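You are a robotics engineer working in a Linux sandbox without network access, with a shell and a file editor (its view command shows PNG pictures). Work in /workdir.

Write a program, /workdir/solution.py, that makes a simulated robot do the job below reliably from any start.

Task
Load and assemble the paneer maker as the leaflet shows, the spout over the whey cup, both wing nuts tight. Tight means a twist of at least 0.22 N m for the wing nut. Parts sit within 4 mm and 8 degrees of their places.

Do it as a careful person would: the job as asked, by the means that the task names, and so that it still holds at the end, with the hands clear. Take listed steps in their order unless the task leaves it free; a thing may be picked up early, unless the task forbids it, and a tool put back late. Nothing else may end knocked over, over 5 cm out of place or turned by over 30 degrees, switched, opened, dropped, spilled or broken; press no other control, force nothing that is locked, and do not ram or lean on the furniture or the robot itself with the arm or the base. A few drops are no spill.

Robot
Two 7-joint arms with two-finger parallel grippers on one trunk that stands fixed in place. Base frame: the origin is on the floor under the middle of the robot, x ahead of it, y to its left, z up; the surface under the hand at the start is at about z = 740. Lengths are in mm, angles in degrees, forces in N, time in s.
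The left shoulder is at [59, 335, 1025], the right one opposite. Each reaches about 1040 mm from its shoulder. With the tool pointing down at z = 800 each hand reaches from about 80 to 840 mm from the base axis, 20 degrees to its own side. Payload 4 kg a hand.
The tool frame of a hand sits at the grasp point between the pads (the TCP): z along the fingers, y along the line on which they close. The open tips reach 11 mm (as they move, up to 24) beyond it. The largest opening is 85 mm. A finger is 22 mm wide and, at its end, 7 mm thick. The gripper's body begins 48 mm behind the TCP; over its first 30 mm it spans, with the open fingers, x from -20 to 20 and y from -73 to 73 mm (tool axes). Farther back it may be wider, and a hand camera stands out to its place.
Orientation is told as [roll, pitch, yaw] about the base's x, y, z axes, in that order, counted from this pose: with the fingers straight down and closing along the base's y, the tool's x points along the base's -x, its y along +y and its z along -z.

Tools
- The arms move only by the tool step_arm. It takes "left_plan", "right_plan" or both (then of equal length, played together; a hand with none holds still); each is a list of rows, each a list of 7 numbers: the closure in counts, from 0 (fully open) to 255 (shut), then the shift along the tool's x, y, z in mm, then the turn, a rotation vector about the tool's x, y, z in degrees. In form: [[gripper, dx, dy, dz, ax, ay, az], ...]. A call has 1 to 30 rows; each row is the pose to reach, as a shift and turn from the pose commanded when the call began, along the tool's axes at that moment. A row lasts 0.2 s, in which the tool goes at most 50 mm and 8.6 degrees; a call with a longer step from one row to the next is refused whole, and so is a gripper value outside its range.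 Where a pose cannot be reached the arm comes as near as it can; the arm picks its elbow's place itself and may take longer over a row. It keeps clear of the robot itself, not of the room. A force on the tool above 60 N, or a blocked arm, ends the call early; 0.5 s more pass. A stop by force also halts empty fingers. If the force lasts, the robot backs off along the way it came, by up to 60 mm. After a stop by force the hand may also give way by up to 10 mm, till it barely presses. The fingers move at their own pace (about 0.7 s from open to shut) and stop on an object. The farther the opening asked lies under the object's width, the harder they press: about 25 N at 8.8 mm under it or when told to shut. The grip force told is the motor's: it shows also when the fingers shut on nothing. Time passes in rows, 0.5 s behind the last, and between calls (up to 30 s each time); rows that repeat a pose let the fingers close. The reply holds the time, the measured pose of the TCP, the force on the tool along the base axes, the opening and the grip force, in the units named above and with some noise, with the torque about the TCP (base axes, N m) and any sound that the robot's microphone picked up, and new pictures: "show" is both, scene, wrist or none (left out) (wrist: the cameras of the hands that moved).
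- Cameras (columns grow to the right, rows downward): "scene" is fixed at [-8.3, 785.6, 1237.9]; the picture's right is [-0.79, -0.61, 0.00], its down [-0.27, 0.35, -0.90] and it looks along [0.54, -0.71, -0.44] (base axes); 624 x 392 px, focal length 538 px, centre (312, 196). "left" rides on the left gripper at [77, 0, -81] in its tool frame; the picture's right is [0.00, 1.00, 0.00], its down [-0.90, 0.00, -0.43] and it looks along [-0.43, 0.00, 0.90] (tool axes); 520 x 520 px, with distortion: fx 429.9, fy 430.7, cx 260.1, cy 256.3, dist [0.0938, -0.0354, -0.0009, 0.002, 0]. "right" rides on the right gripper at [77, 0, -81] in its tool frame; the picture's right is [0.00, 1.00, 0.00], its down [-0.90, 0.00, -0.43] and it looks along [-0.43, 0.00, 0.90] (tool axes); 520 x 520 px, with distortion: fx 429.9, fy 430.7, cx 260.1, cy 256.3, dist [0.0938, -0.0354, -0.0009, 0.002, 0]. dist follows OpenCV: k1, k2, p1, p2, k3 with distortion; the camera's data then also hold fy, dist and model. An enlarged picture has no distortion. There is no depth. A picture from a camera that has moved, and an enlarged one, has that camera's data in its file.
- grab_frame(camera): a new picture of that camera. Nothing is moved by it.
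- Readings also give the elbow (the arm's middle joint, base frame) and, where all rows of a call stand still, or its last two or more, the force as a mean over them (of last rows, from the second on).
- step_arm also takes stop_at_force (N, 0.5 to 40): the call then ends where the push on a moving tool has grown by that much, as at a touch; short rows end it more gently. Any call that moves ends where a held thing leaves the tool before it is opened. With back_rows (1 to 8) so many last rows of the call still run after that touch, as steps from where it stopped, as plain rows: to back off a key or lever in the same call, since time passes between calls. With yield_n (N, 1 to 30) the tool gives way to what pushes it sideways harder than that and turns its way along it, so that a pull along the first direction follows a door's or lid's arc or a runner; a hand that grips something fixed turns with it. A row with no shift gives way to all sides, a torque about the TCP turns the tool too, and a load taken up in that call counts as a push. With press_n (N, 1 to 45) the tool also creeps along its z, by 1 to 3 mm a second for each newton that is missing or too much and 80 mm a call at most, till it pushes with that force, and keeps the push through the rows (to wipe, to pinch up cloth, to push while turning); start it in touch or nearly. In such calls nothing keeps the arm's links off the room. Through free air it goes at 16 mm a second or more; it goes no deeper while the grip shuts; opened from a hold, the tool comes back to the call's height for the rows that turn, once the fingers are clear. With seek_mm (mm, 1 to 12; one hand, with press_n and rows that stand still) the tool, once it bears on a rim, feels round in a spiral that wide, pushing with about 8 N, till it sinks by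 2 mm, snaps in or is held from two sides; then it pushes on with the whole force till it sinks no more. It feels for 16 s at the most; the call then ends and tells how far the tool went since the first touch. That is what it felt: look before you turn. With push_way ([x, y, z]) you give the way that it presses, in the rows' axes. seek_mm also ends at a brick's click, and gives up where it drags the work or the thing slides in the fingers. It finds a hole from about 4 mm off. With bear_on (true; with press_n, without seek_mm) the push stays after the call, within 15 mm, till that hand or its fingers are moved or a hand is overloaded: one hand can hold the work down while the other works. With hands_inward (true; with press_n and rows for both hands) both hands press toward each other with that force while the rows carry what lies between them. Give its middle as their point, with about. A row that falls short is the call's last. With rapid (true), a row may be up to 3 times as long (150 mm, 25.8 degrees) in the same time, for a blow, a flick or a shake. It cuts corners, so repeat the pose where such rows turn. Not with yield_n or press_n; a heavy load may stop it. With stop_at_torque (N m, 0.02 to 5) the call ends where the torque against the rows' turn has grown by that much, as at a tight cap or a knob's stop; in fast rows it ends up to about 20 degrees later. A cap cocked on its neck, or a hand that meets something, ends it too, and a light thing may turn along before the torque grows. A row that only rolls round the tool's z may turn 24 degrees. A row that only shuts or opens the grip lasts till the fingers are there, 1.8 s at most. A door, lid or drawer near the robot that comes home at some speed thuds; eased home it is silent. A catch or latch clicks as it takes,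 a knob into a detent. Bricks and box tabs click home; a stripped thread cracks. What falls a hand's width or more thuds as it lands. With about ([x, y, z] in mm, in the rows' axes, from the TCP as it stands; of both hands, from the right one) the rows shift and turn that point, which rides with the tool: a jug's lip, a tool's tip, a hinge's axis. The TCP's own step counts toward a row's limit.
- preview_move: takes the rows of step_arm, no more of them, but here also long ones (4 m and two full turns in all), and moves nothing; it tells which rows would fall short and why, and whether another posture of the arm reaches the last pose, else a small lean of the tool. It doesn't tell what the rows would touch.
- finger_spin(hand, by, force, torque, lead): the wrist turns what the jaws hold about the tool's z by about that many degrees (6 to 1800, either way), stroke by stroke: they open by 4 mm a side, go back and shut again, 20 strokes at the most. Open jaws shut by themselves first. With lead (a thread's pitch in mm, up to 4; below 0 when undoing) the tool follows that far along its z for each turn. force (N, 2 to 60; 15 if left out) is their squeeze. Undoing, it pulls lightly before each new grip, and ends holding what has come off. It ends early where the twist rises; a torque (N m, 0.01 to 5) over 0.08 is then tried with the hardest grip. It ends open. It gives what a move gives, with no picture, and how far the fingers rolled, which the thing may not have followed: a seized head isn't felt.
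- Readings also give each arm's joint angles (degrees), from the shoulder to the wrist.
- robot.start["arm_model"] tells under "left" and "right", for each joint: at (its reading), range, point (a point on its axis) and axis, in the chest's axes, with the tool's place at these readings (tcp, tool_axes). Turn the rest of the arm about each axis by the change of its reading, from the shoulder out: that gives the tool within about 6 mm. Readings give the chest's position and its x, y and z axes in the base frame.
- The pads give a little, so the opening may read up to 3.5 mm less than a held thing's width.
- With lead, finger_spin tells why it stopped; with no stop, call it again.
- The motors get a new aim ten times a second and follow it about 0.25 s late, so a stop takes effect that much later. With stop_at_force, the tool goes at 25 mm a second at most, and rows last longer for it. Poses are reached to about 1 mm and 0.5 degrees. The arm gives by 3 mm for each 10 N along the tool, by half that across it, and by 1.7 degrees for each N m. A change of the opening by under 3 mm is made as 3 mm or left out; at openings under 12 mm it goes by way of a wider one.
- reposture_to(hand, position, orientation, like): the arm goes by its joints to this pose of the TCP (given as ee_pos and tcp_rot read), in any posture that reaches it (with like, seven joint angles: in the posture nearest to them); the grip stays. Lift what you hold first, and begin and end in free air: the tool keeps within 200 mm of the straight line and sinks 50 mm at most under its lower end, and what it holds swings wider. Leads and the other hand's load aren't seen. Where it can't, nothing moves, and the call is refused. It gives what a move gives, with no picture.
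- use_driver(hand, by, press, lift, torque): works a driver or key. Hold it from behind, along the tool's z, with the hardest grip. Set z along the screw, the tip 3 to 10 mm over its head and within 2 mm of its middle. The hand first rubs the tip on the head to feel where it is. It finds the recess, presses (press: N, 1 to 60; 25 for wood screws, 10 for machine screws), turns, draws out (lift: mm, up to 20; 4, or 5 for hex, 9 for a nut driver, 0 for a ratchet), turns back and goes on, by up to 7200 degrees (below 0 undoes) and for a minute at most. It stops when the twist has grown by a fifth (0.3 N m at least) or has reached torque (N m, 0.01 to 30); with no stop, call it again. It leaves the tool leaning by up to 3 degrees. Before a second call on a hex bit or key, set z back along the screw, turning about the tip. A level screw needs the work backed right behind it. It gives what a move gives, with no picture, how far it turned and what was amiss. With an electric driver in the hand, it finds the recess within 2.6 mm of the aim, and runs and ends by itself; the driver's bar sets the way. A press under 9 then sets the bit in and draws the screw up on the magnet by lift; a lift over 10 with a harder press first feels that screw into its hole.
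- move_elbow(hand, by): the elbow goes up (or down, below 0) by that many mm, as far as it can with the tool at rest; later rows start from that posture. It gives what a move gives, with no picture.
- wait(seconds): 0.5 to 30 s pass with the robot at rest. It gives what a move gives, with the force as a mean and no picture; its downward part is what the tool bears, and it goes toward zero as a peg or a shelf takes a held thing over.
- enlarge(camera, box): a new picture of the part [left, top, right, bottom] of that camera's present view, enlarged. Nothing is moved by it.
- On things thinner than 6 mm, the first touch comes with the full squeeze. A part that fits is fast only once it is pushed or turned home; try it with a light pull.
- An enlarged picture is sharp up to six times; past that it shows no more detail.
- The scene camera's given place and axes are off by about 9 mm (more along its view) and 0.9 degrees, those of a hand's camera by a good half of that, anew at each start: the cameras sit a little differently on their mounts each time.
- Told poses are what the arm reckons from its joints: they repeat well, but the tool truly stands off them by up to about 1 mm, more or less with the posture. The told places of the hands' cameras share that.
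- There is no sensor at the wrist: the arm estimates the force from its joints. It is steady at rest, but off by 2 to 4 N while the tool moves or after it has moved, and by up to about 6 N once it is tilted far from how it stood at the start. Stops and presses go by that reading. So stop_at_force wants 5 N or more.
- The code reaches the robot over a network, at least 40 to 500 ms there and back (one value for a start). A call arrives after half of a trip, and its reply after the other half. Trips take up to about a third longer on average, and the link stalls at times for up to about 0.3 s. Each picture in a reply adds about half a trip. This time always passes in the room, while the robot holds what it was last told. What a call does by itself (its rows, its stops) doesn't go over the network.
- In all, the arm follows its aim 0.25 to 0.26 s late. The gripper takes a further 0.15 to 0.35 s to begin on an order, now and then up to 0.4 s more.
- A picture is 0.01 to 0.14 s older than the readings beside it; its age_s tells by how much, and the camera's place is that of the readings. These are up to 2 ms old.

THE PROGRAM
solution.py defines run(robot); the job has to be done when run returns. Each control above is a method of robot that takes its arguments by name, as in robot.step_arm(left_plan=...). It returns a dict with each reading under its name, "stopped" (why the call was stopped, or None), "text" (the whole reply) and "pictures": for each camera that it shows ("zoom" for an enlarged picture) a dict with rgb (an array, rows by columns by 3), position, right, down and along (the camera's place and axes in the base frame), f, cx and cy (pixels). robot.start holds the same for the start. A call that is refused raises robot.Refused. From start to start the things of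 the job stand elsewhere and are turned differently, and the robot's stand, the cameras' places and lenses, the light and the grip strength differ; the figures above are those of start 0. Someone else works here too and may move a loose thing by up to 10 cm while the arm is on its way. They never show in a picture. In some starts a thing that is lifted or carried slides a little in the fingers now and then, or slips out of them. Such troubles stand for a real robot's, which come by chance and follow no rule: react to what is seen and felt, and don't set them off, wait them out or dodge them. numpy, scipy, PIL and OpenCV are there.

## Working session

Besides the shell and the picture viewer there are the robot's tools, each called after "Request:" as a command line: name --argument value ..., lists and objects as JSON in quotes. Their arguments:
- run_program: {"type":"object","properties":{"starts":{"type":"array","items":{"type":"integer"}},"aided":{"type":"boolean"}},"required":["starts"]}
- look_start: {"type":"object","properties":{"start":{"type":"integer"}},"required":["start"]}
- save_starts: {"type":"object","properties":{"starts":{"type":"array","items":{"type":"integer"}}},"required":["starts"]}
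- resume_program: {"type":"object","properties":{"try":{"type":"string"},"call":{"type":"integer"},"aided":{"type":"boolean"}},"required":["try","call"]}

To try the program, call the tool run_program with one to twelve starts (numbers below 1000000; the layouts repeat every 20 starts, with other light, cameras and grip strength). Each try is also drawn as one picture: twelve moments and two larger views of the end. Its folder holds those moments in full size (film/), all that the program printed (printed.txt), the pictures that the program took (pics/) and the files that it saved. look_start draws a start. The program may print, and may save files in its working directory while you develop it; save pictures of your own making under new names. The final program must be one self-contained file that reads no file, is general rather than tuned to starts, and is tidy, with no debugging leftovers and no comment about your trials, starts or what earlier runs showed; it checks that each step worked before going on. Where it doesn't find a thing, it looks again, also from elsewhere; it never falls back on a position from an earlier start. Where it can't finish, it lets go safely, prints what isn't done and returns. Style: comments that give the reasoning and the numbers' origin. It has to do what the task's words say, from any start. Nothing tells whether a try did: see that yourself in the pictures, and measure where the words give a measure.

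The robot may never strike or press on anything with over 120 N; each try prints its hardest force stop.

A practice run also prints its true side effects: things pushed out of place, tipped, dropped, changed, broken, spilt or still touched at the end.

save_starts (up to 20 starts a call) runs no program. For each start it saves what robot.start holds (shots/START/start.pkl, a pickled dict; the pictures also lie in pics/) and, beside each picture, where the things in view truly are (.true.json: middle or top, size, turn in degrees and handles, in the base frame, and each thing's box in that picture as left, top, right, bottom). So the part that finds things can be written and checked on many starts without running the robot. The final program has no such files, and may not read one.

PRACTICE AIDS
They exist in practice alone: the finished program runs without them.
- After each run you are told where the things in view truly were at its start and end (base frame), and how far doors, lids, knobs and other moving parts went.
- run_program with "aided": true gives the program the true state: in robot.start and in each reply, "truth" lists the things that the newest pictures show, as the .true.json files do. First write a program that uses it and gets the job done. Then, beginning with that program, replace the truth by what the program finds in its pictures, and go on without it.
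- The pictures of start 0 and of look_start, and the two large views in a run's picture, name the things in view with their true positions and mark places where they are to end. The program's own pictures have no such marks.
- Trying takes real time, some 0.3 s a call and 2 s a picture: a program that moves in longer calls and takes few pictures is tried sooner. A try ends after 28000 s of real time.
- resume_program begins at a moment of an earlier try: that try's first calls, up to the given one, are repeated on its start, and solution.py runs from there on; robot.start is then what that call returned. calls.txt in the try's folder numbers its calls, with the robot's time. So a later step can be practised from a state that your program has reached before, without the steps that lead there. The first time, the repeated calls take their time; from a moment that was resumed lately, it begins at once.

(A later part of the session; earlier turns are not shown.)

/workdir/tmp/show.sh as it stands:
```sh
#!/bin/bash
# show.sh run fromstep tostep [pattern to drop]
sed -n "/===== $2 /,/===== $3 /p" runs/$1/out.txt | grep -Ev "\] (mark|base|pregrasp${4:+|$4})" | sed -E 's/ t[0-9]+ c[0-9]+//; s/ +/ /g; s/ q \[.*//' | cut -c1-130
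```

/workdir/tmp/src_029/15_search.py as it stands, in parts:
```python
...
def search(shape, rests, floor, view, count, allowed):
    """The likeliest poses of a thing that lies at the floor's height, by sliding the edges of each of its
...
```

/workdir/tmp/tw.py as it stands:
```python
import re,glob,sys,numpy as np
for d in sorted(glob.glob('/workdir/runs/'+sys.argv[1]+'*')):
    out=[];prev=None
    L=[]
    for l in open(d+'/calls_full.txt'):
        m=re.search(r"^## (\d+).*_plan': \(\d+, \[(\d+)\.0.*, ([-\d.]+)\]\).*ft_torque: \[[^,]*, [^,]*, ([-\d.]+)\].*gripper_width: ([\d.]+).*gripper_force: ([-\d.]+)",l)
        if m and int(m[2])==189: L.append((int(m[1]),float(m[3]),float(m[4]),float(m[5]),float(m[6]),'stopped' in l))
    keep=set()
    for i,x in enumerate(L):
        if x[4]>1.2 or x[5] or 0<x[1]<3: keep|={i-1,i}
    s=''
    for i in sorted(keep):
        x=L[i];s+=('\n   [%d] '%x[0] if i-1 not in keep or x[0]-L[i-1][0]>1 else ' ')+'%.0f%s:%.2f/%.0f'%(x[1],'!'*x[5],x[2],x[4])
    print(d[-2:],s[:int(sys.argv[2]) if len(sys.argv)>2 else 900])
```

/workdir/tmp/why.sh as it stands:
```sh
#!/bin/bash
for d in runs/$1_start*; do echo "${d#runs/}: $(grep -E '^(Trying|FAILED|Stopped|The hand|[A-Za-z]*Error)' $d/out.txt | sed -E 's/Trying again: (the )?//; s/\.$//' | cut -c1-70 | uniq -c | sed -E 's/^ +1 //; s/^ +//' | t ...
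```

Request:
run_program --starts '[64,65,66,75,77,78,62,63,69,70]'

```text
start 64: the program ran to its end; ended at 2457 s after 1827 calls; force stops 0; side effects: none; picture: runs/030_start64/film.png
truly, at the start (base frame, mm): paneer maker base middle [645.0, 73.0, 846.0], turned -1.0 degrees; drip dish middle [815.0, 496.0, 758.0], turned -8.0 degrees; whey cup middle [638.0, -278.0, 762.0], turned -171.0 degrees; drain disc middle [773.0, 246.0, 751.0], turned -45.0 degrees; cake of curd middle [669.0, 465.0, 758.0], turned -90.0 degrees; drain disc middle [557.0, 375.0, 754.0], turned -94.0 degrees; cake of curd middle [533.0, 247.0, 754.0], turned 24.0 degrees; cheese hoop middle [756.0, 379.0, 781.0], turned -113.0 degrees; follower middle [591.0, 486.0, 768.0], turned -142.0 degrees; press bar middle [798.0, -241.0, 757.0], turned 86.0 degrees; spring seat middle [724.0, -266.0, 754.0], turned -55.0 degrees; press spring middle [567.0, -125.0, 765.0], turned -90.0 degrees; thick washer middle [567.0, -248.0, 752.0], turned -132.0 degrees; spring seat middle [701.0, -173.0, 754.0], turned 167.0 degrees; press spring middle [539.0, -162.0, 765.0], turned 102.0 degrees; thick washer middle [701.0, -120.0, 752.0], turned 91.0 degrees
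truly, at the end (base frame, mm): paneer maker base middle [663.0, 77.0, 846.0], turned 2.0 degrees; drip dish middle [663.0, 91.0, 798.0], turned 2.0 degrees; whey cup middle [665.0, 19.0, 774.0], turned -110.0 degrees; drain disc middle [664.0, 100.0, 822.0], turned -18.0 degrees; cake of curd middle [664.0, 100.0, 810.0], turned 133.0 degrees; drain disc middle [663.0, 101.0, 798.0], turned -159.0 degrees; cake of curd middle [664.0, 101.0, 834.0], turned 39.0 degrees; cheese hoop middle [664.0, 101.0, 825.0], turned -174.0 degrees; follower middle [665.0, 101.0, 860.0], turned 175.0 degrees; press bar middle [662.0, 102.0, 886.0], turned 2.0 degrees; spring seat middle [582.0, 100.0, 897.0], turned -109.0 degrees; press spring middle [742.0, 104.0, 916.0], turned -23.0 degrees; thick washer middle [582.0, 99.0, 933.0], turned -178.0 degrees; spring seat middle [742.0, 105.0, 897.0], turned 152.0 degrees; press spring middle [582.0, 99.0, 916.0], turned -63.0 degrees; thick washer middle [741.0, 104.0, 933.0], turned 111.0 degrees
4 retries; The paneer maker is loaded and assembled, and both wing nuts are tight.

start 65: the program ran to its end; ended at 1471 s after 857 calls; force stops 0; side effects: none; picture: runs/030_start65/film.png
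truly, at the start (base frame, mm): paneer maker base middle [525.0, -13.0, 846.0], turned -82.0 degrees; drip dish middle [663.0, 349.0, 757.0], turned -84.0 degrees; whey cup middle [489.0, -401.0, 762.0], turned 140.0 degrees; drain disc middle [674.0, 247.0, 750.0], turned 151.0 degrees; cake of curd middle [420.0, 389.0, 758.0], turned -33.0 degrees; drain disc middle [545.0, 412.0, 750.0], turned 128.0 degrees; cake of curd middle [497.0, 268.0, 758.0], turned -90.0 degrees; cheese hoop middle [592.0, 184.0, 781.0], turned 93.0 degrees; follower middle [360.0, 169.0, 764.0], turned 79.0 degrees; press bar middle [612.0, -254.0, 757.0], turned -76.0 degrees; spring seat middle [661.0, -384.0, 751.0], turned -138.0 degrees; press spring middle [457.0, -350.0, 765.0], turned -4.0 degrees; thick washer middle [474.0, -242.0, 752.0], turned 111.0 degrees; spring seat middle [577.0, -399.0, 754.0], turned -38.0 degrees; press spring middle [544.0, -290.0, 765.0], turned 141.0 degrees; thick washer middle [517.0, -226.0, 752.0], turned -13.0 degrees
truly, at the end (base frame, mm): paneer maker base middle [525.0, -13.0, 846.0], turned -82.0 degrees; drip dish middle [539.0, -10.0, 798.0], turned -81.0 degrees; whey cup middle [468.0, -21.0, 774.0], turned 140.0 degrees; drain disc middle [550.0, -8.0, 822.0], turned 116.0 degrees; cake of curd middle [551.0, -9.0, 834.0], turned -38.0 degrees; drain disc middle [551.0, -8.0, 798.0], turned 49.0 degrees; cake of curd middle [552.0, -9.0, 810.0], turned -114.0 degrees; cheese hoop middle [551.0, -8.0, 825.0], turned 73.0 degrees; follower middle [551.0, -7.0, 860.0], turned 19.0 degrees; press bar middle [550.0, -9.0, 886.0], turned 98.0 degrees; spring seat middle [539.0, 69.0, 897.0], turned -65.0 degrees; press spring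 middle [561.0, -89.0, 916.0], turned 20.0 degrees; spring seat middle [562.0, -89.0, 897.0], turned -5.0 degrees; press spring middle [538.0, 69.0, 916.0], turned 163.0 degrees; thick washer middle [538.0, 69.0, 933.0], turned 14.0 degrees; wing nut middle [561.0, -89.0, 946.0], turned 136.0 degrees
3 retries; The paneer maker is loaded and assembled, and both wing nuts are tight.

start 66: the program ran to its end; ended at 1832 s after 944 calls; force stops 0; side effects: none; picture: runs/030_start66/film.png
truly, at the start (base frame, mm): paneer maker base middle [693.0, -137.0, 846.0], turned 16.0 degrees; drip dish middle [740.0, 309.0, 758.0], turned -171.0 degrees; whey cup middle [697.0, -496.0, 762.0], turned -88.0 degrees; drain disc middle [824.0, 165.0, 750.0], turned -165.0 degrees; cake of curd middle [637.0, 311.0, 755.0], turned 80.0 degrees; drain disc middle [563.0, 165.0, 754.0], turned -85.0 degrees; cake of curd middle [669.0, 63.0, 758.0], turned -3.0 degrees; cheese hoop middle [812.0, 58.0, 777.0], turned -109.0 degrees; follower middle [516.0, 64.0, 764.0], turned 164.0 degrees; press bar middle [790.0, -470.0, 757.0], turned 89.0 degrees; spring seat middle [724.0, -351.0, 754.0], turned 82.0 degrees; press spring middle [651.0, -449.0, 765.0], turned 64.0 degrees; thick washer middle [657.0, -362.0, 752.0], turned -178.0 degrees; spring seat middle [714.0, -411.0, 754.0], turned 12.0 degrees; press spring middle [508.0, -434.0, 748.0], turned -82.0 degrees; thick washer middle [576.0, -334.0, 752.0], turned -4.0 degrees
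truly, at the end (base frame, mm): paneer maker base middle [692.0, -137.0, 846.0], turned 17.0 degrees; drip dish middle [688.0, -123.0, 798.0], turned 17.0 degrees; whey cup middle [708.0, -193.0, 774.0], turned -100.0 degrees; drain disc middle [685.0, -112.0, 822.0], turned -68.0 degrees; cake of curd middle [684.0, -112.0, 834.0], turned -24.0 degrees; drain disc middle [685.0, -113.0, 798.0], turned -63.0 degrees; cake of curd middle [685.0, -113.0, 810.0], turned 28.0 degrees; cheese hoop middle [685.0, -111.0, 825.0], turned -158.0 degrees; follower middle [684.0, -111.0, 860.0], turned -46.0 degrees; press bar middle [685.0, -113.0, 886.0], turned -163.0 degrees; spring seat middle [762.0, -90.0, 897.0], turned 140.0 degrees; press spring middle [609.0, -136.0, 916.0], turned 90.0 degrees; thick washer middle [762.0, -90.0, 933.0], turned 153.0 degrees; spring seat middle [608.0, -136.0, 897.0], turned 40.0 degrees; press spring middle [762.0, -91.0, 916.0], turned 60.0 degrees; thick washer middle [609.0, -135.0, 933.0], turned 62.0 degrees
3 retries; The paneer maker is loaded and assembled, and both wing nuts are tight.

start 75: the program ran to its end; ended at 756 s after 198 calls; force stops 0; side effects: none; picture: runs/030_start75/film.png
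truly, at the start (base frame, mm): paneer maker base middle [597.0, 6.0, 846.0], turned -15.0 degrees; drip dish middle [707.0, 342.0, 758.0], turned -94.0 degrees; whey cup middle [589.0, -381.0, 762.0], turned 166.0 degrees; drain disc middle [469.0, 406.0, 754.0], turned -29.0 degrees; cake of curd middle [564.0, 410.0, 758.0], turned 126.0 degrees; drain disc middle [433.0, 209.0, 754.0], turned -31.0 degrees; cake of curd middle [545.0, 294.0, 758.0], turned -92.0 degrees; cheese hoop middle [666.0, 234.0, 781.0], turned -96.0 degrees; follower middle [539.0, 220.0, 768.0], turned 107.0 degrees; press bar middle [709.0, -390.0, 757.0], turned 127.0 degrees; spring seat middle [505.0, -233.0, 754.0], turned -38.0 degrees; press spring middle [549.0, -244.0, 765.0], turned 159.0 degrees; thick washer middle [617.0, -228.0, 752.0], turned 122.0 degrees; spring seat middle [540.0, -310.0, 754.0], turned 105.0 degrees; press spring middle [516.0, -364.0, 765.0], turned 72.0 degrees; thick washer middle [588.0, -275.0, 752.0], turned -88.0 degrees
truly, at the end (base frame, mm): paneer maker base middle [597.0, 6.0, 846.0], turned -15.0 degrees; drip dish middle [601.0, 19.0, 798.0], turned -15.0 degrees; whey cup middle [581.0, -51.0, 774.0], turned -118.0 degrees; drain disc middle [469.0, 406.0, 754.0], turned -29.0 degrees; cake of curd middle [564.0, 410.0, 758.0], turned 126.0 degrees; drain disc middle [618.0, 25.0, 798.0], turned -152.0 degrees; cake of curd middle [545.0, 294.0, 758.0], turned -92.0 degrees; cheese hoop middle [666.0, 234.0, 781.0], turned -96.0 degrees; follower middle [539.0, 220.0, 768.0], turned 107.0 degrees; press bar middle [709.0, -390.0, 757.0], turned 127.0 degrees; spring seat middle [505.0, -233.0, 754.0], turned -38.0 degrees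; press spring middle [549.0, -244.0, 765.0], turned 159.0 degrees; thick washer middle [617.0, -228.0, 752.0], turned 122.0 degrees; spring seat middle [540.0, -310.0, 754.0], turned 105.0 degrees; press spring middle [516.0, -364.0, 765.0], turned 72.0 degrees; thick washer middle [588.0, -275.0, 752.0], turned -88.0 degrees
12 retries; Stopped, as the drain disc could not be fitted. Not done: fitting a drain disc, fitting a cake of curd, fitting a drain disc, fitting a cake of curd,

start 77: the program ran to its end; ended at 1651 s after 898 calls; force stops 0; side effects: none; picture: runs/030_start77/film.png
truly, at the start (base frame, mm): paneer maker base middle [481.0, -33.0, 846.0], turned 98.0 degrees; drip dish middle [632.0, 392.0, 757.0], turned 33.0 degrees; whey cup middle [534.0, -361.0, 762.0], turned 120.0 degrees; drain disc middle [394.0, 325.0, 751.0], turned -114.0 degrees; cake of curd middle [396.0, 140.0, 754.0], turned 148.0 degrees; drain disc middle [489.0, 350.0, 754.0], turned 36.0 degrees; cake of curd middle [528.0, 254.0, 758.0], turned -88.0 degrees; cheese hoop middle [647.0, 215.0, 781.0], turned -31.0 degrees; follower middle [550.0, 180.0, 768.0], turned 175.0 degrees; press bar middle [658.0, -350.0, 757.0], turned -131.0 degrees; spring seat middle [447.0, -336.0, 754.0], turned 0.0 degrees; press spring middle [364.0, -352.0, 755.0], turned 104.0 degrees; thick washer middle [570.0, -217.0, 752.0], turned 166.0 degrees; spring seat middle [373.0, -267.0, 752.0], turned 92.0 degrees; press spring middle [608.0, -227.0, 765.0], turned -67.0 degrees; thick washer middle [444.0, -282.0, 752.0], turned -180.0 degrees
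truly, at the end (base frame, mm): paneer maker base middle [480.0, -33.0, 846.0], turned 98.0 degrees; drip dish middle [466.0, -35.0, 798.0], turned 98.0 degrees; whey cup middle [538.0, -24.0, 774.0], turned 152.0 degrees; drain disc middle [457.0, -35.0, 822.0], turned -48.0 degrees; cake of curd middle [458.0, -36.0, 834.0], turned 114.0 degrees; drain disc middle [455.0, -36.0, 798.0], turned 7.0 degrees; cake of curd middle [456.0, -37.0, 810.0], turned -70.0 degrees; cheese hoop middle [456.0, -36.0, 825.0], turned -67.0 degrees; follower middle [457.0, -36.0, 860.0], turned 153.0 degrees; press bar middle [456.0, -37.0, 886.0], turned -82.0 degrees; spring seat middle [445.0, 43.0, 897.0], turned 1.0 degrees; press spring middle [445.0, 42.0, 916.0], turned 98.0 degrees; thick washer middle [467.0, -115.0, 933.0], turned -172.0 degrees; spring seat middle [467.0, -116.0, 897.0], turned 7.0 degrees; press spring middle [467.0, -115.0, 916.0], turned -47.0 degrees; thick washer middle [445.0, 43.0, 933.0], turned 150.0 degrees
4 retries; The paneer maker is loaded and assembled, and both wing nuts are tight.

start 78: the program ran to its end; ended at 1428 s after 751 calls; force stops 0; side effects: pp washer0 on the floor; picture: runs/030_start78/film.png
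truly, at the start (base frame, mm): paneer maker base middle [661.0, -63.0, 846.0], turned -1.0 degrees; drip dish middle [776.0, 313.0, 758.0], turned -164.0 degrees; whey cup middle [641.0, -433.0, 762.0], turned -92.0 degrees; drain disc middle [542.0, 229.0, 754.0], turned -112.0 degrees; cake of curd middle [643.0, 272.0, 758.0], turned -83.0 degrees; drain disc middle [520.0, 111.0, 750.0], turned 132.0 degrees; cake of curd middle [652.0, 191.0, 758.0], turned -83.0 degrees; cheese hoop middle [792.0, 147.0, 781.0], turned -52.0 degrees; follower middle [622.0, 105.0, 768.0], turned -83.0 degrees; press bar middle [799.0, -447.0, 756.0], turned 54.0 degrees; spring seat middle [801.0, -283.0, 752.0], turned 54.0 degrees; press spring middle [526.0, -442.0, 765.0], turned -172.0 degrees; thick washer middle [683.0, -279.0, 752.0], turned -92.0 degrees; spring seat middle [618.0, -293.0, 754.0], turned -123.0 degrees; press spring middle [525.0, -321.0, 765.0], turned -107.0 degrees; thick washer middle [677.0, -367.0, 752.0], turned -107.0 degrees
truly, at the end (base frame, mm): paneer maker base middle [661.0, -63.0, 846.0], turned -2.0 degrees; drip dish middle [662.0, -49.0, 798.0], turned 0.0 degrees; whey cup middle [658.0, -121.0, 774.0], turned -17.0 degrees; drain disc middle [662.0, -38.0, 798.0], turned 154.0 degrees; cake of curd middle [662.0, -38.0, 810.0], turned -132.0 degrees; drain disc middle [663.0, -38.0, 822.0], turned -100.0 degrees; cake of curd middle [662.0, -39.0, 834.0], turned 130.0 degrees; cheese hoop middle [663.0, -38.0, 825.0], turned -70.0 degrees; follower middle [663.0, -38.0, 860.0], turned -92.0 degrees; press bar middle [662.0, -38.0, 886.0], turned -2.0 degrees; spring seat middle [582.0, -36.0, 897.0], turned 145.0 degrees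; press spring middle [582.0, -36.0, 916.0], turned -128.0 degrees; spring seat middle [742.0, -40.0, 897.0], turned -47.0 degrees; press spring middle [742.0, -41.0, 916.0], turned 176.0 degrees; thick washer middle [742.0, -40.0, 933.0], turned -149.0 degrees; wing nut middle [538.0, -375.0, 758.0], turned 10.0 degrees
15 retries; Stopped, as the thick washer could not be fitted. Not done: fitting a thick washer, fitting a wing nut, fitting a wing nut, tightening a wing nut, tig

start 62: the program ran to its end; ended at 1460 s after 802 calls; force stops 0; side effects: none; picture: runs/030_start62/film.png
truly, at the start (base frame, mm): paneer maker base middle [491.0, -82.0, 846.0], turned 2.0 degrees; drip dish middle [622.0, 321.0, 758.0], turned -65.0 degrees; whey cup middle [507.0, -430.0, 762.0], turned -90.0 degrees; drain disc middle [397.0, 340.0, 754.0], turned -130.0 degrees; cake of curd middle [500.0, 229.0, 758.0], turned -174.0 degrees; drain disc middle [427.0, 207.0, 754.0], turned 77.0 degrees; cake of curd middle [675.0, 137.0, 754.0], turned -8.0 degrees; cheese hoop middle [587.0, 125.0, 781.0], turned -4.0 degrees; follower middle [489.0, 124.0, 768.0], turned 151.0 degrees; press bar middle [612.0, -360.0, 757.0], turned -90.0 degrees; spring seat middle [392.0, -453.0, 754.0], turned 161.0 degrees; press spring middle [449.0, -445.0, 765.0], turned -125.0 degrees; thick washer middle [394.0, -311.0, 752.0], turned 164.0 degrees; spring seat middle [437.0, -320.0, 754.0], turned -90.0 degrees; press spring middle [524.0, -368.0, 765.0], turned -169.0 degrees; thick washer middle [542.0, -330.0, 752.0], turned -90.0 degrees
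truly, at the end (base frame, mm): paneer maker base middle [491.0, -82.0, 846.0], turned 1.0 degrees; drip dish middle [491.0, -68.0, 798.0], turned 2.0 degrees; whey cup middle [492.0, -140.0, 774.0], turned -8.0 degrees; drain disc middle [490.0, -57.0, 822.0], turned -172.0 degrees; cake of curd middle [490.0, -57.0, 810.0], turned 149.0 degrees; drain disc middle [490.0, -57.0, 798.0], turned 39.0 degrees; cake of curd middle [491.0, -57.0, 834.0], turned -35.0 degrees; cheese hoop middle [490.0, -56.0, 825.0], turned -29.0 degrees; follower middle [490.0, -57.0, 860.0], turned 134.0 degrees; press bar middle [491.0, -57.0, 886.0], turned 1.0 degrees; spring seat middle [411.0, -59.0, 897.0], turned -158.0 degrees; press spring middle [411.0, -60.0, 916.0], turned -74.0 degrees; thick washer middle [411.0, -59.0, 933.0], turned -165.0 degrees; spring seat middle [570.0, -54.0, 897.0], turned -77.0 degrees; press spring middle [570.0, -55.0, 916.0], turned -125.0 degrees; thick washer middle [571.0, -55.0, 933.0], turned -59.0 degrees
0 retries; The paneer maker is loaded and assembled, and both wing nuts are tight.

start 63: the program ran to its end; ended at 1810 s after 880 calls; force stops 0; side effects: none; picture: runs/030_start63/film.png
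truly, at the start (base frame, mm): paneer maker base middle [562.0, -78.0, 846.0], turned -75.0 degrees; drip dish middle [698.0, 312.0, 758.0], turned -9.0 degrees; whey cup middle [553.0, -334.0, 762.0], turned 123.0 degrees; drain disc middle [479.0, 109.0, 753.0], turned -138.0 degrees; cake of curd middle [556.0, 335.0, 758.0], turned 175.0 degrees; drain disc middle [486.0, 202.0, 754.0], turned -45.0 degrees; cake of curd middle [462.0, 337.0, 754.0], turned -29.0 degrees; cheese hoop middle [731.0, 141.0, 781.0], turned -9.0 degrees; follower middle [567.0, 129.0, 768.0], turned 90.0 degrees; press bar middle [712.0, -360.0, 757.0], turned -90.0 degrees; spring seat middle [555.0, -276.0, 754.0], turned 162.0 degrees; press spring middle [468.0, -374.0, 755.0], turned 5.0 degrees; thick washer middle [631.0, -305.0, 752.0], turned 29.0 degrees; spring seat middle [762.0, -412.0, 751.0], turned 150.0 degrees; press spring middle [460.0, -440.0, 755.0], turned 101.0 degrees; thick washer middle [658.0, -379.0, 752.0], turned 159.0 degrees
truly, at the end (base frame, mm): paneer maker base middle [562.0, -77.0, 846.0], turned -75.0 degrees; drip dish middle [576.0, -74.0, 798.0], turned -75.0 degrees; whey cup middle [505.0, -92.0, 774.0], turned 172.0 degrees; drain disc middle [588.0, -72.0, 822.0], turned 143.0 degrees; cake of curd middle [587.0, -71.0, 810.0], turned -131.0 degrees; drain disc middle [587.0, -71.0, 798.0], turned -44.0 degrees; cake of curd middle [588.0, -72.0, 834.0], turned 45.0 degrees; cheese hoop middle [588.0, -71.0, 825.0], turned -28.0 degrees; follower middle [588.0, -71.0, 860.0], turned 70.0 degrees; press bar middle [587.0, -71.0, 886.0], turned 105.0 degrees; spring seat middle [607.0, -148.0, 897.0], turned 172.0 degrees; press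 spring middle [566.0, 7.0, 916.0], turned 105.0 degrees; spring seat middle [567.0, 7.0, 897.0], turned -118.0 degrees; thick washer middle [567.0, 7.0, 933.0], turned -166.0 degrees; wing nut middle [607.0, -149.0, 946.0], turned 159.0 degrees; wing nut middle [566.0, 6.0, 946.0], turned -42.0 degrees
4 retries; The paneer maker is loaded and assembled, and both wing nuts are tight.

start 69: the program ran to its end; ended at 2033 s after 991 calls; force stops 0; side effects: none; picture: runs/030_start69/film.png
truly, at the start (base frame, mm): paneer maker base middle [526.0, -88.0, 846.0], turned -177.0 degrees; drip dish middle [666.0, 347.0, 757.0], turned -150.0 degrees; whey cup middle [499.0, -389.0, 762.0], turned -177.0 degrees; drain disc middle [518.0, 105.0, 754.0], turned 139.0 degrees; cake of curd middle [497.0, 300.0, 758.0], turned -90.0 degrees; drain disc middle [417.0, 218.0, 754.0], turned -90.0 degrees; cake of curd middle [567.0, 226.0, 758.0], turned 79.0 degrees; cheese hoop middle [632.0, 118.0, 781.0], turned -118.0 degrees; follower middle [401.0, 105.0, 768.0], turned 170.0 degrees; press bar middle [614.0, -360.0, 757.0], turned -90.0 degrees; spring seat middle [475.0, -323.0, 754.0], turned -147.0 degrees; press spring middle [523.0, -267.0, 765.0], turned 116.0 degrees; thick washer middle [380.0, -341.0, 752.0], turned -180.0 degrees; spring seat middle [566.0, -372.0, 754.0], turned 10.0 degrees; press spring middle [366.0, -419.0, 755.0], turned 121.0 degrees; thick washer middle [520.0, -328.0, 752.0], turned -13.0 degrees
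truly, at the end (base frame, mm): paneer maker base middle [527.0, -88.0, 846.0], turned -177.0 degrees; drip dish middle [529.0, -103.0, 798.0], turned -178.0 degrees; whey cup middle [524.0, -30.0, 774.0], turned -120.0 degrees; drain disc middle [529.0, -113.0, 798.0], turned 41.0 degrees; cake of curd middle [530.0, -113.0, 834.0], turned -130.0 degrees; drain disc middle [529.0, -113.0, 822.0], turned -25.0 degrees; cake of curd middle [529.0, -113.0, 810.0], turned 42.0 degrees; cheese hoop middle [529.0, -112.0, 825.0], turned -140.0 degrees; follower middle [529.0, -112.0, 860.0], turned 168.0 degrees; press bar middle [529.0, -113.0, 886.0], turned 3.0 degrees; spring seat middle [449.0, -117.0, 897.0], turned -133.0 degrees; press spring middle [609.0, -107.0, 916.0], turned 131.0 degrees; thick washer middle [609.0, -109.0, 933.0], turned 123.0 degrees; spring seat middle [609.0, -108.0, 897.0], turned 41.0 degrees; press spring middle [449.0, -117.0, 916.0], turned 165.0 degrees; thick washer middle [450.0, -117.0, 933.0], turned 2.0 degrees
3 retries; The paneer maker is loaded and assembled, and both wing nuts are tight.

start 70: the program ran to its end; ended at 3032 s after 1785 calls; force stops 0; side effects: none; picture: runs/030_start70/film.png
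truly, at the start (base frame, mm): paneer maker base middle [595.0, -44.0, 846.0], turned -18.0 degrees; drip dish middle [737.0, 305.0, 758.0], turned -96.0 degrees; whey cup middle [607.0, -380.0, 762.0], turned -90.0 degrees; drain disc middle [484.0, 398.0, 750.0], turned 135.0 degrees; cake of curd middle [615.0, 412.0, 755.0], turned 48.0 degrees; drain disc middle [491.0, 307.0, 754.0], turned 157.0 degrees; cake of curd middle [598.0, 277.0, 758.0], turned -102.0 degrees; cheese hoop middle [731.0, 192.0, 781.0], turned -178.0 degrees; follower middle [517.0, 228.0, 768.0], turned -101.0 degrees; press bar middle [712.0, -310.0, 757.0], turned -90.0 degrees; spring seat middle [761.0, -262.0, 752.0], turned -179.0 degrees; press spring middle [544.0, -223.0, 765.0], turned 55.0 degrees; thick washer middle [458.0, -279.0, 742.0], turned 172.0 degrees; spring seat middle [562.0, -318.0, 754.0], turned -160.0 degrees; press spring middle [644.0, -314.0, 765.0], turned -80.0 degrees; thick washer middle [655.0, -241.0, 752.0], turned 13.0 degrees
truly, at the end (base frame, mm): paneer maker base middle [603.0, -45.0, 846.0], turned -12.0 degrees; drip dish middle [607.0, -32.0, 798.0], turned -13.0 degrees; whey cup middle [591.0, -102.0, 774.0], turned -30.0 degrees; drain disc middle [610.0, -21.0, 822.0], turned 143.0 degrees; cake of curd middle [610.0, -21.0, 834.0], turned -20.0 degrees; drain disc middle [610.0, -21.0, 798.0], turned 53.0 degrees; cake of curd middle [610.0, -21.0, 810.0], turned -168.0 degrees; cheese hoop middle [611.0, -21.0, 825.0], turned 151.0 degrees; follower middle [612.0, -21.0, 860.0], turned -133.0 degrees; press bar middle [608.0, -21.0, 886.0], turned 168.0 degrees; spring seat middle [530.0, -4.0, 897.0], turned -80.0 degrees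; press spring middle [531.0, -4.0, 916.0], turned 78.0 degrees; thick washer middle [530.0, -4.0, 933.0], turned -162.0 degrees; spring seat middle [686.0, -38.0, 897.0], turned 90.0 degrees; press spring middle [686.0, -38.0, 916.0], turned -58.0 degrees; wing nut middle [686.0, -38.0, 946.0], turned 108.0 degrees
1 retries; The paneer maker is loaded and assembled, and both wing nuts are tight.
```

```bash
cd /workdir; tmp/why.sh 030 | cut -c1-330; tmp/show.sh 030_start75 2 3 | head -24; echo; tmp/show.sh 030_start78 13 16 | grep -v "^ " | head -40
```

```text
030_start62: 
030_start63: whey cup is no longer where it was;spring seat is not in the fingers;wing nut is not in the fingers;wing nut does not go into its place;
030_start64: spring seat is not in the fingers;elbow would touch the wall;wing nut is not between the fingers;wing nut has not come tight on its washer;
030_start65: whey cup is no longer where it was;whey cup is not where it seemed to be;arm cannot get there;
030_start66: whey cup is not in the fingers;drain disc does not go into its place;cake of curd is not in the fingers;
030_start69: 2 press bar does not go into its place;arm cannot get there;
030_start70: wing nut has not come tight on its washer;
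030_start75: drain disc is not in the fingers;jaws closed to 42 mm, which is not the drain disc;10 there is no way to take the drain disc;Stopped, as the drain disc could not be fitted. Not done: fitting a dr;
030_start77: drip dish does not sit right;cake of curd is not in the fingers;press bar is no longer where it was;press bar is not where it seemed to be;
030_start78: drip dish does not go into its place;2 thick washer is not in the fingers;thick washer does not sit right;3 thick washer is not where it seemed to be;there is no way to take the thick washer;3 thick washer is not where it seemed to be;there is no way to take the thick washer;thick washer is not where it seemed to be
[128] step ===== 2 drain disc
[132] examine drain disc s=0.80 [433.6 209.4 753.7] tilt 0 moved [ 0.06 0.04 -0.6 ] gap -0.3
[132] plan left cost 1.1 direct H [-0. 0. 21.68] lean 0 tilts 0 0 sweep 6.0
[137] grip left 0.0 w 52.5 g 30.9 miss [ 0.35 -0.21 0.22] F [ 0.5 -0.7 2.7]
Trying again: the drain disc is not in the fingers.
[145] survey [605. 30. 831.]
 drain disc s=0.85 [469.7 406.3 754.3] tilt 1 gap -0.2
 drain disc s=0.51 [609.8 24.6 797.6] tilt 1 gap -0.2
[149] examine drain disc s=0.86 [609.8 24.4 797.7] tilt 0 moved [-0.05 -0.21 0.01] gap 0.1
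[149] plan left cost 5.2 ANYHOW H [ 7. 0. 24.68] lean 0 tilts 6 6 sweep 4.0
[154] grip left 0.0 w 41.9 g 0.3 miss [ 0.1 -0.74 3.25] F [-0.3 -0.4 1.3]
Trying again: the jaws closed to 42 mm, which is not the drain disc.
[161] examine drain disc s=0.77 [618.6 25.4 797.8] tilt 0 moved [8.78 1.03 0.17] gap 0.3
Trying again: there is no way to take the drain disc.
[165] examine drain disc s=0.70 [618.6 25.3 798.3] tilt 0 moved [ 0.01 -0.12 0.52] gap 0.8
Trying again: there is no way to take the drain disc.
[169] examine drain disc s=0.83 [618.4 25.4 797.8] tilt 0 moved [-0.14 0.14 -0.5 ] gap 0.3
Trying again: there is no way to take the drain disc.
[173] examine drain disc s=0.72 [618.4 25.4 797.3] tilt 0 moved [ 0.02 -0.02 -0.49] gap -0.2
Trying again: there is no way to take the drain disc.
[177] examine drain disc s=0.89 [618.5 25.3 797.7] tilt 0 moved [ 0.08 -0.07 0.38] gap 0.2
Trying again: there is no way to take the drain disc.
[181] examine drain disc s=0.84 [618.5 25.3 798. ] tilt 0 moved [-0.03 -0.06 0.28] gap 0.5
Trying again: there is no way to take the drain disc.

[466] step ===== 13 thick washer
[470] examine thick washer s=0.76 [ 676.8 -367.8 752.6] tilt 0 moved [-0.06 0.07 0.77] gap 0.1
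[470] plan right cost 2.6 direct H [-8.23 0. 25.97] lean 20 tilts 20 20 sweep 6.0
[475] grip left 0.0 w 21.2 g 27.0 miss [0.53 0.14 0.02] F [0.8 3. 0.5]
Trying again: the thick washer is not in the fingers.
[490] survey [ 693. -171. 935.]
[494] examine thick washer s=0.78 [ 682.5 -280.2 752.2] tilt 0 moved [-0.09 0.01 0.35] gap -0.3
[494] plan right cost 2.6 direct H [-8.23 0. 25.97] lean 20 tilts 20 20 sweep 6.0
[499] grip left 0.0 w 22.8 g 29.5 miss [-0.24 0.1 0.18] F [ 0. 1.1 -0.3]
Trying again: the thick washer is not in the fingers.
[513] survey [ 682. -280. 772.]
[517] examine thick washer s=0.82 [ 738.3 -217.4 741.8] tilt 0 moved [-0.33 0.07 -0.01] gap -0.7
[517] plan right cost 2.6 direct H [-8.23 0. 25.97] lean 20 tilts 20 20 sweep 6.0
[522] grip left 0.0 w 22.3 g 28.6 miss [ 0.44 -0.4 -0.3 ] F [ 0.1 1.4 -0.3]
[527] hold thick washer s=0.79 d [ 0.2 0.01 -0. ] r [-0. -0.37 -0. ]
[527] goal s= 0.66 d(tool) [-0.13 0.1 -0.21]
[529] lower (0, 0) left 0.0 of 22.0 miss [-0.15 -0.27 0.77] F [ 0.4 2.4 -0.3] 
[538] inspect thick washer s=0.76 off [0.15 0.15 0.53] tilt 0.0
[538] step ===== 14 thick washer
[542] examine thick washer s=0.82 [ 685.2 -269.7 752.1] tilt 0 moved [-0.27 -0.13 0.19] gap -0.4
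[542] plan right cost 0.0 direct H [-0. 0. 25.18] lean 0 tilts 0 0 sweep 6.0
[547] grip left 0.0 w 21.2 g 25.6 miss [0.32 0.18 0.4 ] F [0.3 2.1 0.8]
[552] hold thick washer s=0.73 d [-0.17 -0.03 0.01] r [-0. 1.01 -0. ]
[552] goal s= 0.75 d(tool) [ 0.21 -0.15 -0.01]
[562] inspect thick washer s=0.19 off [ 6.18 -1.22 9.47] tilt 70.8
[568] inspect thick washer s=0.06 off [ 3.49 -12.31 21.87] tilt 87.0
[574] inspect thick washer s=0.31 off [-11.25 19.78 9.27] tilt 86.5
Trying again: the thick washer does not sit right.
[578] examine thick washer s=0.04 [581.1 -34.7 937.1] tilt 58 moved [-1.05 1.06 4.56] gap -3.7
Trying again: the thick washer is not where it seemed to be.
[590] survey [582. -36. 932.]
[594] examine thick washer s=0.00 [ 748.9 -236.8 757.9] tilt 71 moved [-3.92 -4.95 -1.22] gap -1.4
Trying again: the thick washer is not where it seemed to be.
[606] survey [ 753. -232. 759.]
[610] examine thick washer s=0.72 [ 670.1 -108.9 752.5] tilt 63 moved [-4.59 -0.45 -3.27] gap -9.9
Trying again: the thick washer is not where it seemed to be.
[622] survey [ 675. -108. 756.]
[626] examine thick washer s=0.38 [876.7 -90.2 748.1] tilt 61 moved [ 5.11 5.14 -3.73] gap -3.1
Trying again: there is no way to take the thick washer.
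[638] survey [ 653. -363. 751.]
```

```bash
cd /workdir && python3 tmp/tw.py 030_start64 1500;  python3 tmp/tw.py 030_start70 1000; for s in 64 70; do sed -n '/===== 17/,$p' runs/030_start$s/out.txt | grep -E "\] (nut|base)|Trying" | sed -E 's/ t[0-9]+ c[0-9]+//; s/ +/ /g' | cut -c1-90; done
```

```text
64 
   [632] 28:0.00/0 2:0.14/0 2:0.21/1 2:0.08/1 2:0.10/0 2:0.01/0 2:0.05/0 2:-0.01/0 2:0.06/1 16:0.00/0 2:-0.02/1 2:0.05/1 2:0.05/1 2:0.05/1 2:0.03/2 2:0.04/2 2:-0.03/2 2:0.00/1 2:0.01/1 2:-0.07/1 2:0.00/0 2:0.00/1 2:0.00/0 2:0.01/0 11:0.02/0 2:-0.14/0 2:-0.23/1 2:-0.16/1 2:-0.05/1 2:-0.06/0 2:-0.04/1 2:-0.06/1 2:0.10/1 10:-0.06/1 2:-0.03/1 2:0.01/1 2:0.01/1 2:0.08/1 2:0.09/0 2:-0.03/1 2:-0.03/1 2:-0.08/1 9:-0.17/0 2:-0.08/0 2:-0.08/0 2:-0.15/0 2:0.06/0 2:-0.09/0 2:-0.08/0 2:-0.01/0 2:-0.07/0 8:-0.07/0 2:-0.02/0 2:0.00/0 2:-0.02/0 2:0.05/0 2:0.09/0 2:-0.04/0 2:-0.03/0 2:-0.14/0 6:-0.16/0 2:0.02/0 2:0.01/0 2:0.08/0 2:0.06/0 2:0.00/0 2:-0.01/0 2:-0.07/0 2:-0.07/0 5:-0.07/0 2:-0.10/0 2:-0.10/0 2:-0.14/0 2:-0.02/0 2:0.03/0 2:0.04/0 2:0.05/0 2:0.18/0
   [717] 28:-0.12/1 28:-0.04/2
   [721] 28:0.14/1 2:0.04/1 2:-0.04/1 2:0.03/1 2:0.03/0 2:-0.02/0 2:-0.05/0 2:-0.01/0 2:0.04/2 15:0.02/1 2:0.10/2 2:0.06/1 2:-0.05/2 2:-0.09/1 2:-0.12/1 2:0.04/1 2:0.10/0 2:0.12/0 13:-0.08/0 2:-0.07/0 2:-0.16/0 2:0.08/0 2:0.08/0 2:0.07/0 2:0.20/0 2:0.02/1 2:0.07/1 10:0.02/1 2:0.16/0 2:-0.01/2 2:-0.03/1 2:-0.04/1 2:0.01/2 2:0.02/1 2:0.06/1 2:0.08/0 9:0.07/1 2:0.01/1 2:0.02/1 2:0.05/1 2:0.03/1 2:0.05/0 2:0.01/0 2:0.00/0 2:-0.01/0 2:-0.04/0 2:0.12/0 2:0.19/0 2:-0.09/0 2:0.00/0 2:0.08/0 2:-0.23/0 8:-0.23/0 2:0.03/0 2:0.02/0 2:0.04/0 2:0.06/0 2:-0.02/0 2:-0.01/0 2:-0.11/0 2:-0.15/0 5:-0.16/0 2:-0.28/0 2:-0.28/0 2:-0.26/0 2:-0.23/0 2:0.06/0 2:0.10/0 2:-0.03/0 2:-0.03/0 2:-0.10/0
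   [802] 21:0.03/0 2:-0.06/0 2:-
70 
   [585] 28:-0.05/0 2:-0.17/0 2:-0.01/1 2:0.05/0 2:0.06/0 2:0.06/1 2:0.05/1 2:0.12/0 2:0.14/0 21:-0.06/0 2:0.19/0 2:0.19/0 2:0.14/0 2:-0.12/0 2:0.03/0 2:-0.01/0 2:-0.01/0 2:0.00/0 18:-0.03/0 2:-0.11/0 2:-0.11/0 2:-0.05/1 2:-0.02/1 2:-0.02/1 2:-0.01/1 2:0.01/0 2:0.01/0 16:-0.01/0 2:-0.07/1 2:-0.11/1 2:-0.11/0 2:-0.11/0 2:-0.19/0 2:-0.08/1 2:-0.03/0 2:-0.03/0 14:-0.03/0 2:-0.01/0 2:-0.03/0 2:0.00/1 2:0.04/1 2:0.03/1 2:0.02/1 2:-0.07/0 2:-0.14/0 2:-0.07/0 2:-0.04/0 2:-0.05/0 2:-0.05/0 2:-0.06/0 2:-0.18/0 2:-0.05/0 12:-0.05/0 2:-0.05/0 2:-0.05/0 2:-0.09/0 2:-0.03/0 2:0.00/0 2:0.00/0 2:0.01/0 2:-0.13/0 11:-0.12/0 2:-0.13/0 2:-0.13/0 2:-0.01/0 2:-0.07/0 2:-0.08/0 2:0.08/0 2:0.06/0 2:0.12/0 10:0.12/0 2:0.07/0 2:-0.02/0 2:-0.07/0 2:-0.17/0 2:-0.20/0 2:-0.11/0 2:-0.03/0 2:0.03/0
   [674] 28:0.00/1 2:0.02/0 2:0.07/0 2:0.11/0 2:0.12/1 2:0.02/1 2:0.00/1 2:-0.04/1 2:-0.04/1 21:0.01/1 2:-0.15/1 2:-0.16/2 2:-0.05/1 2:-0.02/0 2:-0.04/0 2:0.02/0 2:0.04/0 2:0.03/1 19:0.04/1 2:-0.07/1 2:-0.07/1 2:-0.14/
[613] base left s=0.64 [646.1 73.73 740. ] moved [ 0.28 -0.46 -0. ] -0.13
[620] nut s=0.65 [726.65 96.39 202.39] h -3 [ 6.5 -1.7]
[627] nut s=0.60 [726.56 96.26 202.25] h 6 [-55.2 -17. ]
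[713] nut s=0.59 [726.56 96.55 201.5 ] h 89 [-53.5 -24. ]
[794] nut s=0.57 [726.51 96.6 200.76] h -99 [-109.8 -40.6]
[880] nut s=0.59 [726.53 97. 200.38] h -101 [-106.4 -37.7]
[966] nut s=0.59 [726.73 96.84 199.84] h -98 [-108.6 -38.4]
[1049] nut s=0.57 [726.64 96.64 198.69] h 71 [-113.7 -40.2]
[1132] nut s=0.61 [726.69 96.81 198.54] h 86 [-108.7 -40.7]
[1218] nut s=0.57 [726.85 96.83 197.83] h -104 [-116.1 -39.5]
[1301] nut s=0.60 [727.27 96.78 197.05] h 69 [-105.9 -39.8]
[1373] nut s=0.15 [727.2 96.63 197.71] h -164 [-113.9 -38.2]
Trying again: the wing nut is not between the fingers.
[1380] base left s=0.59 [658.78 74.76 740. ] moved [12.64 1.43 0. ] 5.40
[1387] nut s=0.60 [736.4 105.08 196.28] h 82 [-1.9 -3.3]
[1473] nut s=0.40 [737.67 104.72 194.85] h -113 [-108.2 -35.3]
[1559] nut s=0.54 [738.08 105.08 195.49] h -89 [-107.3 -41.2]
[1645] nut s=0.51 [738.94 106.24 194.04] h 5 [-54.6 -24.4]
Trying again: the wing nut has not come tight on its washer.
[1652] base left s=0.53 [663.63 76.58 740. ] moved [ 4.95 1.52 -0. ] -1.46
[1659] nut s=0.57 [742.32 105.01 194.73] h 4 [ -40.2 -118.3]
[1681] nut s=0.55 [742.43 104.88 194.67] h 152 [ -37.9 -117.8]
[1687] base left s=0.49 [663.44 76.28 740. ] moved [-0.18 -0.26 0. ] -0.01
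[1694] nut s=0.60 [582.29 98.71 201.99] h 10 [ -35.7 -120.8]
[1701] nut s=0.65 [582.49 98.95 202.07] h 84 [ -35.9 -121.8]
[1708] nut s=0.69 [582.33 99.33 201.32] h 82 [ -36.3 -121.9]
[1715] nut s=0.70 [582.29 99.53 200.95] h 83 [ -36.4 -121.8]
[1722] nut s=0.68 [582.64 99.47 200.54] h 83 [ -36.9 -122.2]
[1729] nut s=0.67 [582.36 99.31 199.85] h 82 [ -37.1 -121.9]
[1736] nut s=0.63 [582.4 99.31 199.43] h 84 [ -37.4 -122.7]
[1743] nut s=0.64 [582.71 99.45 198.55] h 84 [ -36.6 -122.2]
[1750] nut s=0.59 [582.32 99.44 197.8 ] h 82 [ -37.7 -122.5]
[1757] nut s=0.60 [582.44 99.35 197.36] h 83 [ -38. -123.]
[1771] nut s=0.55 [582. 99.37 197.13] h 83 [ -38.3 -123.1]
[1785] nut s=0.60 [582.37 99.28 196.25] h 84 [ -38.6 -123. ]
[1799] nut s=0.56 [582.38 99.25 195.21] h 83 [ -38.8 -123.2]
[1825] nut s=0.57 [582.23 99.34 194.49] h 163 [ -38.5 -122.8]
[566] base right s=0.50 [596.02 -44.97 740. ] moved [ 0.04 -0.53 -0. ] -0.08
[573] nut s=0.64 [679.67 -46.3 202.64] h -1 [-21.8 -7. ]
[580] nut s=0.58 [679.62 -46.48 201.99] h 48 [74.9 15.7]
[666] nut s=0.56 [680.66 -46.25 202.34] h 128 [76.3 26.1]
[752] nut s=0.54 [680.54 -46. 202.07] h -63 [74.9 26.6]
[838] nut s=0.59 [680.55 -46.06 201.27] h -15 [71.1 24.7]
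[924] nut s=0.60 [680.33 -46.1 200.81] h 12 [75.4 26.1]
[1010] nut s=0.62 [680.75 -45.23 199.34] h -1 [84.6 25.7]
Trying again: the wing nut has not come tight on its washer.
[1019] base right s=0.62 [600.01 -49.1 740. ] moved [ 5.09 -2.66 -0. ] 3.42
[1026] nut s=0.64 [683.44 -45.86 199.62] h 1 [ 1. -1.5]
[1033] nut s=0.56 [683.44 -46.12 198.49] h 48 [ 0.4 -1.6]
[1119] nut s=0.57 [684.29 -44.76 198.02] h 128 [64.9 24.9]
[1205] nut s=0.59 [685.07 -43.48 197.58] h 175 [74.9 24.9]
[1291] nut s=0.55 [685.35 -42.22 196.94] h -49 [74.1 25.7]
[1377] nut s=0.26 [686.12 -42.17 194.29] h -28 [72.9 26.3]
[1463] nut s=0.29 [686.49 -41.34 191.88] h 104 [77.6 26.9]
[1549] nut s=0.50 [686.85 -39.99 193.11] h 180 [80.5 27.4]
[1635] nut s=0.57 [687.01 -38.78 194.45] h -178 [75. 25.7]
[1653] nut s=0.57 [686.82 -38.87 194.49] h -72 [68.6 11.4]
[1659] base right s=0.58 [603.6 -45.54 740. ] moved [2.54 4.39 0. ] 2.56
[1668] nut s=0.59 [530.77 -3.67 202.37] h 168 [-27. 96.9]
[1675] nut s=0.66 [530.23 -3.73 202.77] h -38 [-27. 96.6]
[1682] nut s=0.64 [530.15 -3.77 202.52] h -36 [-26.7 96.5]
[1689] nut s=0.67 [530.22 -3.51 201.69] h -36 [-28.4 95.9]
[1696] nut s=0.66 [530.13 -3.51 201.18] h -36 [-28.2 95.7]
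[1703] nut s=0.68 [530.26 -3.32 200.81] h -38 [-28.2 96. ]
[1710] nut s=0.65 [530.19 -3.55 200.13] h -37 [-28.1 96.2]
[1717] nut s=0.67 [530. -3.45 199.36] h -37 [-28.1 95.8]
[1724] nut s=0.61 [530.18 -3.39 198.75] h -37 [-28.1 96.2]
[1731] nut s=0.61 [530.15 -3.36 198.26] h -39 [-27.8 96. ]
[1738] nut s=0.55 [530.17 -3.63 197.53] h -37 [-27.8 96. ]
[1745] nut s=0.55 [530.25 -3.63 196.42] h -36 [-28.1 96.1]
[1759] nut s=0.55 [530.27 -3.64 195.84] h -37 [-27.8 96. ]
[1783] nut s=0.55 [530.2 -3.55 195.44] h -34 [-29.2 94.9]
```

```bash
cd /workdir && cat > tmp/slips.py <<'E'
import re,glob,sys,collections
tot=collections.Counter();lost=collections.Counter()
for d in sorted(sum((glob.glob('/workdir/runs/'+a+'*') for a in sys.argv[1:]),[])):
    C={}
    for l in open(d+'/calls_full.txt'):
        m=re.search(r"^## (\d+) .*=> t: ([\d.]+) \| ee_pos: \[[^,]*, [^,]*, ([\d.]+)\].*gripper_width: ([\d.]+).*gripper_force: ([-\d.]+)",l)
        if m: C[int(m[1])]=(float(m[2]),float(m[3]),float(m[4]),float(m[5]),'held thing' in l,re.search(r"_plan': \(\d+, \[(\d+)",l))
    out=[];kind=None;k=0
    for l in open(d+'/out.txt'):
        m=re.search(r'examine (.*?) s=',l)
        if m: kind=m[1].split()[-1]
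        m=re.search(r'^\[(\d+) .*hold .* d \[(.*?)\] r \[(.*?)\]',l)
        if m:
            a=[float(x) for x in m[2].split()];r=[float(x) for x in m[3].split()]
            if abs(a[2])>1 or abs(r[1])>5 and kind!='nut': out.append('#%d %s slid %.0f/%.0f°'%(k,kind,a[2],r[1]))
        m=re.search(r'^\[(\d+) .*grip left',l)
        if m:
            n=int(m[1]);tot[kind]+=1;k+=1
            for i in sorted(x for x in C if x>n):
                if C[i][5] and C[i][5][1]!=C[n][5][1]: break
                if C[i][4] or C[i][3]<.45: out.append('#%d %s LOST +%.0fs z%.0f w%.1f'%(k,kind,C[i][0]-C[n][0],C[i][1],C[n][2]));lost[kind]+=1;break
    print(d[14:],'; '.join(out))
print({k:'%d/%d'%(lost[k],tot[k]) for k in tot})
E
python3 tmp/slips.py 027 028 029 030
```

```text
027_start3 
028_start20 
028_start21 #3 seat slid 2/1°; #4 seat LOST +6s z957 w25.9; #5 seat slid 2/3°; #10 nut LOST +16s z955 w38.9
028_start24 #2 bar LOST +5s z902 w32.8
028_start25 
028_start26 #12 nut slid 2/-2°
028_start27 
028_start28 #9 nut LOST +13s z956 w38.8; #10 nut LOST +41s z1023 w38.8
028_start32 #11 nut LOST +16s z954 w38.8
028_start33 #4 seat slid 2/1°
028_start36 #3 seat slid 2/2°; #5 spring LOST +5s z967 w17.2; #7 spring slid -2/10°; #10 nut LOST +16s z954 w38.8; #11 nut slid -4/12°; #12 nut LOST +12s z962 w38.8; #14 nut slid 3/-1°
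028_start37 #2 bar LOST +3s z890 w32.0; #10 nut slid 5/17°; #12 nut slid 3/-0°; #15 nut LOST +14s z958 w38.8
028_start38 
029_start41 #2 dish slid 1/-0°; #4 curd slid 1/4°; #19 nut slid 5/-12°; #20 nut LOST +4s z890 w11.2; #21 nut LOST +2s z815 w11.9; #22 nut LOST +18s z987 w38.9
029_start44 
029_start45 #3 disc slid 1/-0°; #4 curd LOST +1s z786 w44.9; #4 curd slid 9/3°; #18 nut slid -2/8°
029_start46 #7 curd slid -0/8°; #10 follower slid 2/5°; #15 spring LOST +4s z922 w17.3; #19 nut slid 2/1°
029_start47 #6 curd LOST +1s z790 w46.1
029_start52 #3 disc slid 5/-1°; #5 curd slid 2/2°; #7 curd LOST +1s z781 w47.5
029_start55 #2 dish slid 2/-0°; #3 disc slid 1/-0°; #6 curd LOST +1s z778 w47.2; #16 nut slid 2/6°; #18 nut LOST +2s z818 w11.2
029_start56 #16 nut slid 1/18°; #18 nut slid -3/13°
029_start57 #6 curd slid -1/5°; #16 nut slid 12/13°; #17 nut slid 2/6°
029_start58 #2 dish LOST +5s z1020 w4.2; #4 disc LOST +5s z888 w52.4; #11 bar slid 1/-0°; #20 nut slid 8/8°; #21 nut slid 8/20°; #21 nut slid -4/11°; #22 nut slid 2/-1°; #24 nut slid 4/0°
030_start62 #6 curd slid 0/6°
030_start63 #3 disc slid 1/-0°; #4 curd LOST +1s z780 w46.8; #10 seat LOST +4s z941 w24.3; #17 nut slid 2/-5°; #18 nut LOST +5s z994 w39.6; #20 nut slid 3/-15°
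030_start64 #4 curd LOST +6s z924 w47.1; #4 curd slid 6/1°; #8 follower slid 2/-1°; #11 seat LOST +4s z942 w25.7
030_start65 #2 dish slid 2/-1°; #4 curd slid 1/2°; #5 disc slid 1/-0°
030_start66 #1 cup LOST +2s z816 w39.6; #8 curd LOST +1s z798 w47.5
030_start69 #9 bar slid -1/1°
030_start70 #2 dish slid 2/-1°
030_start75 #2 dish slid 5/2°; #3 disc LOST +10s z849 w52.5
030_start77 #2 dish slid 3/-3°; #7 curd LOST +1s z784 w46.7; #16 washer slid -2/-22°
030_start78 #2 dish slid 4/10°; #15 washer LOST +5s z960 w21.2; #16 washer LOST +1s z797 w22.8; #18 washer LOST +10s z982 w21.2
{'cup': '1/30', 'bar': '2/31', 'seat': '3/57', 'spring': '2/56', 'washer': '3/56', 'nut': '12/113', 'dish': '1/22', 'disc': '2/40', 'curd': '8/43', 'hoop': '0/18', 'follower': '0/18'}
```

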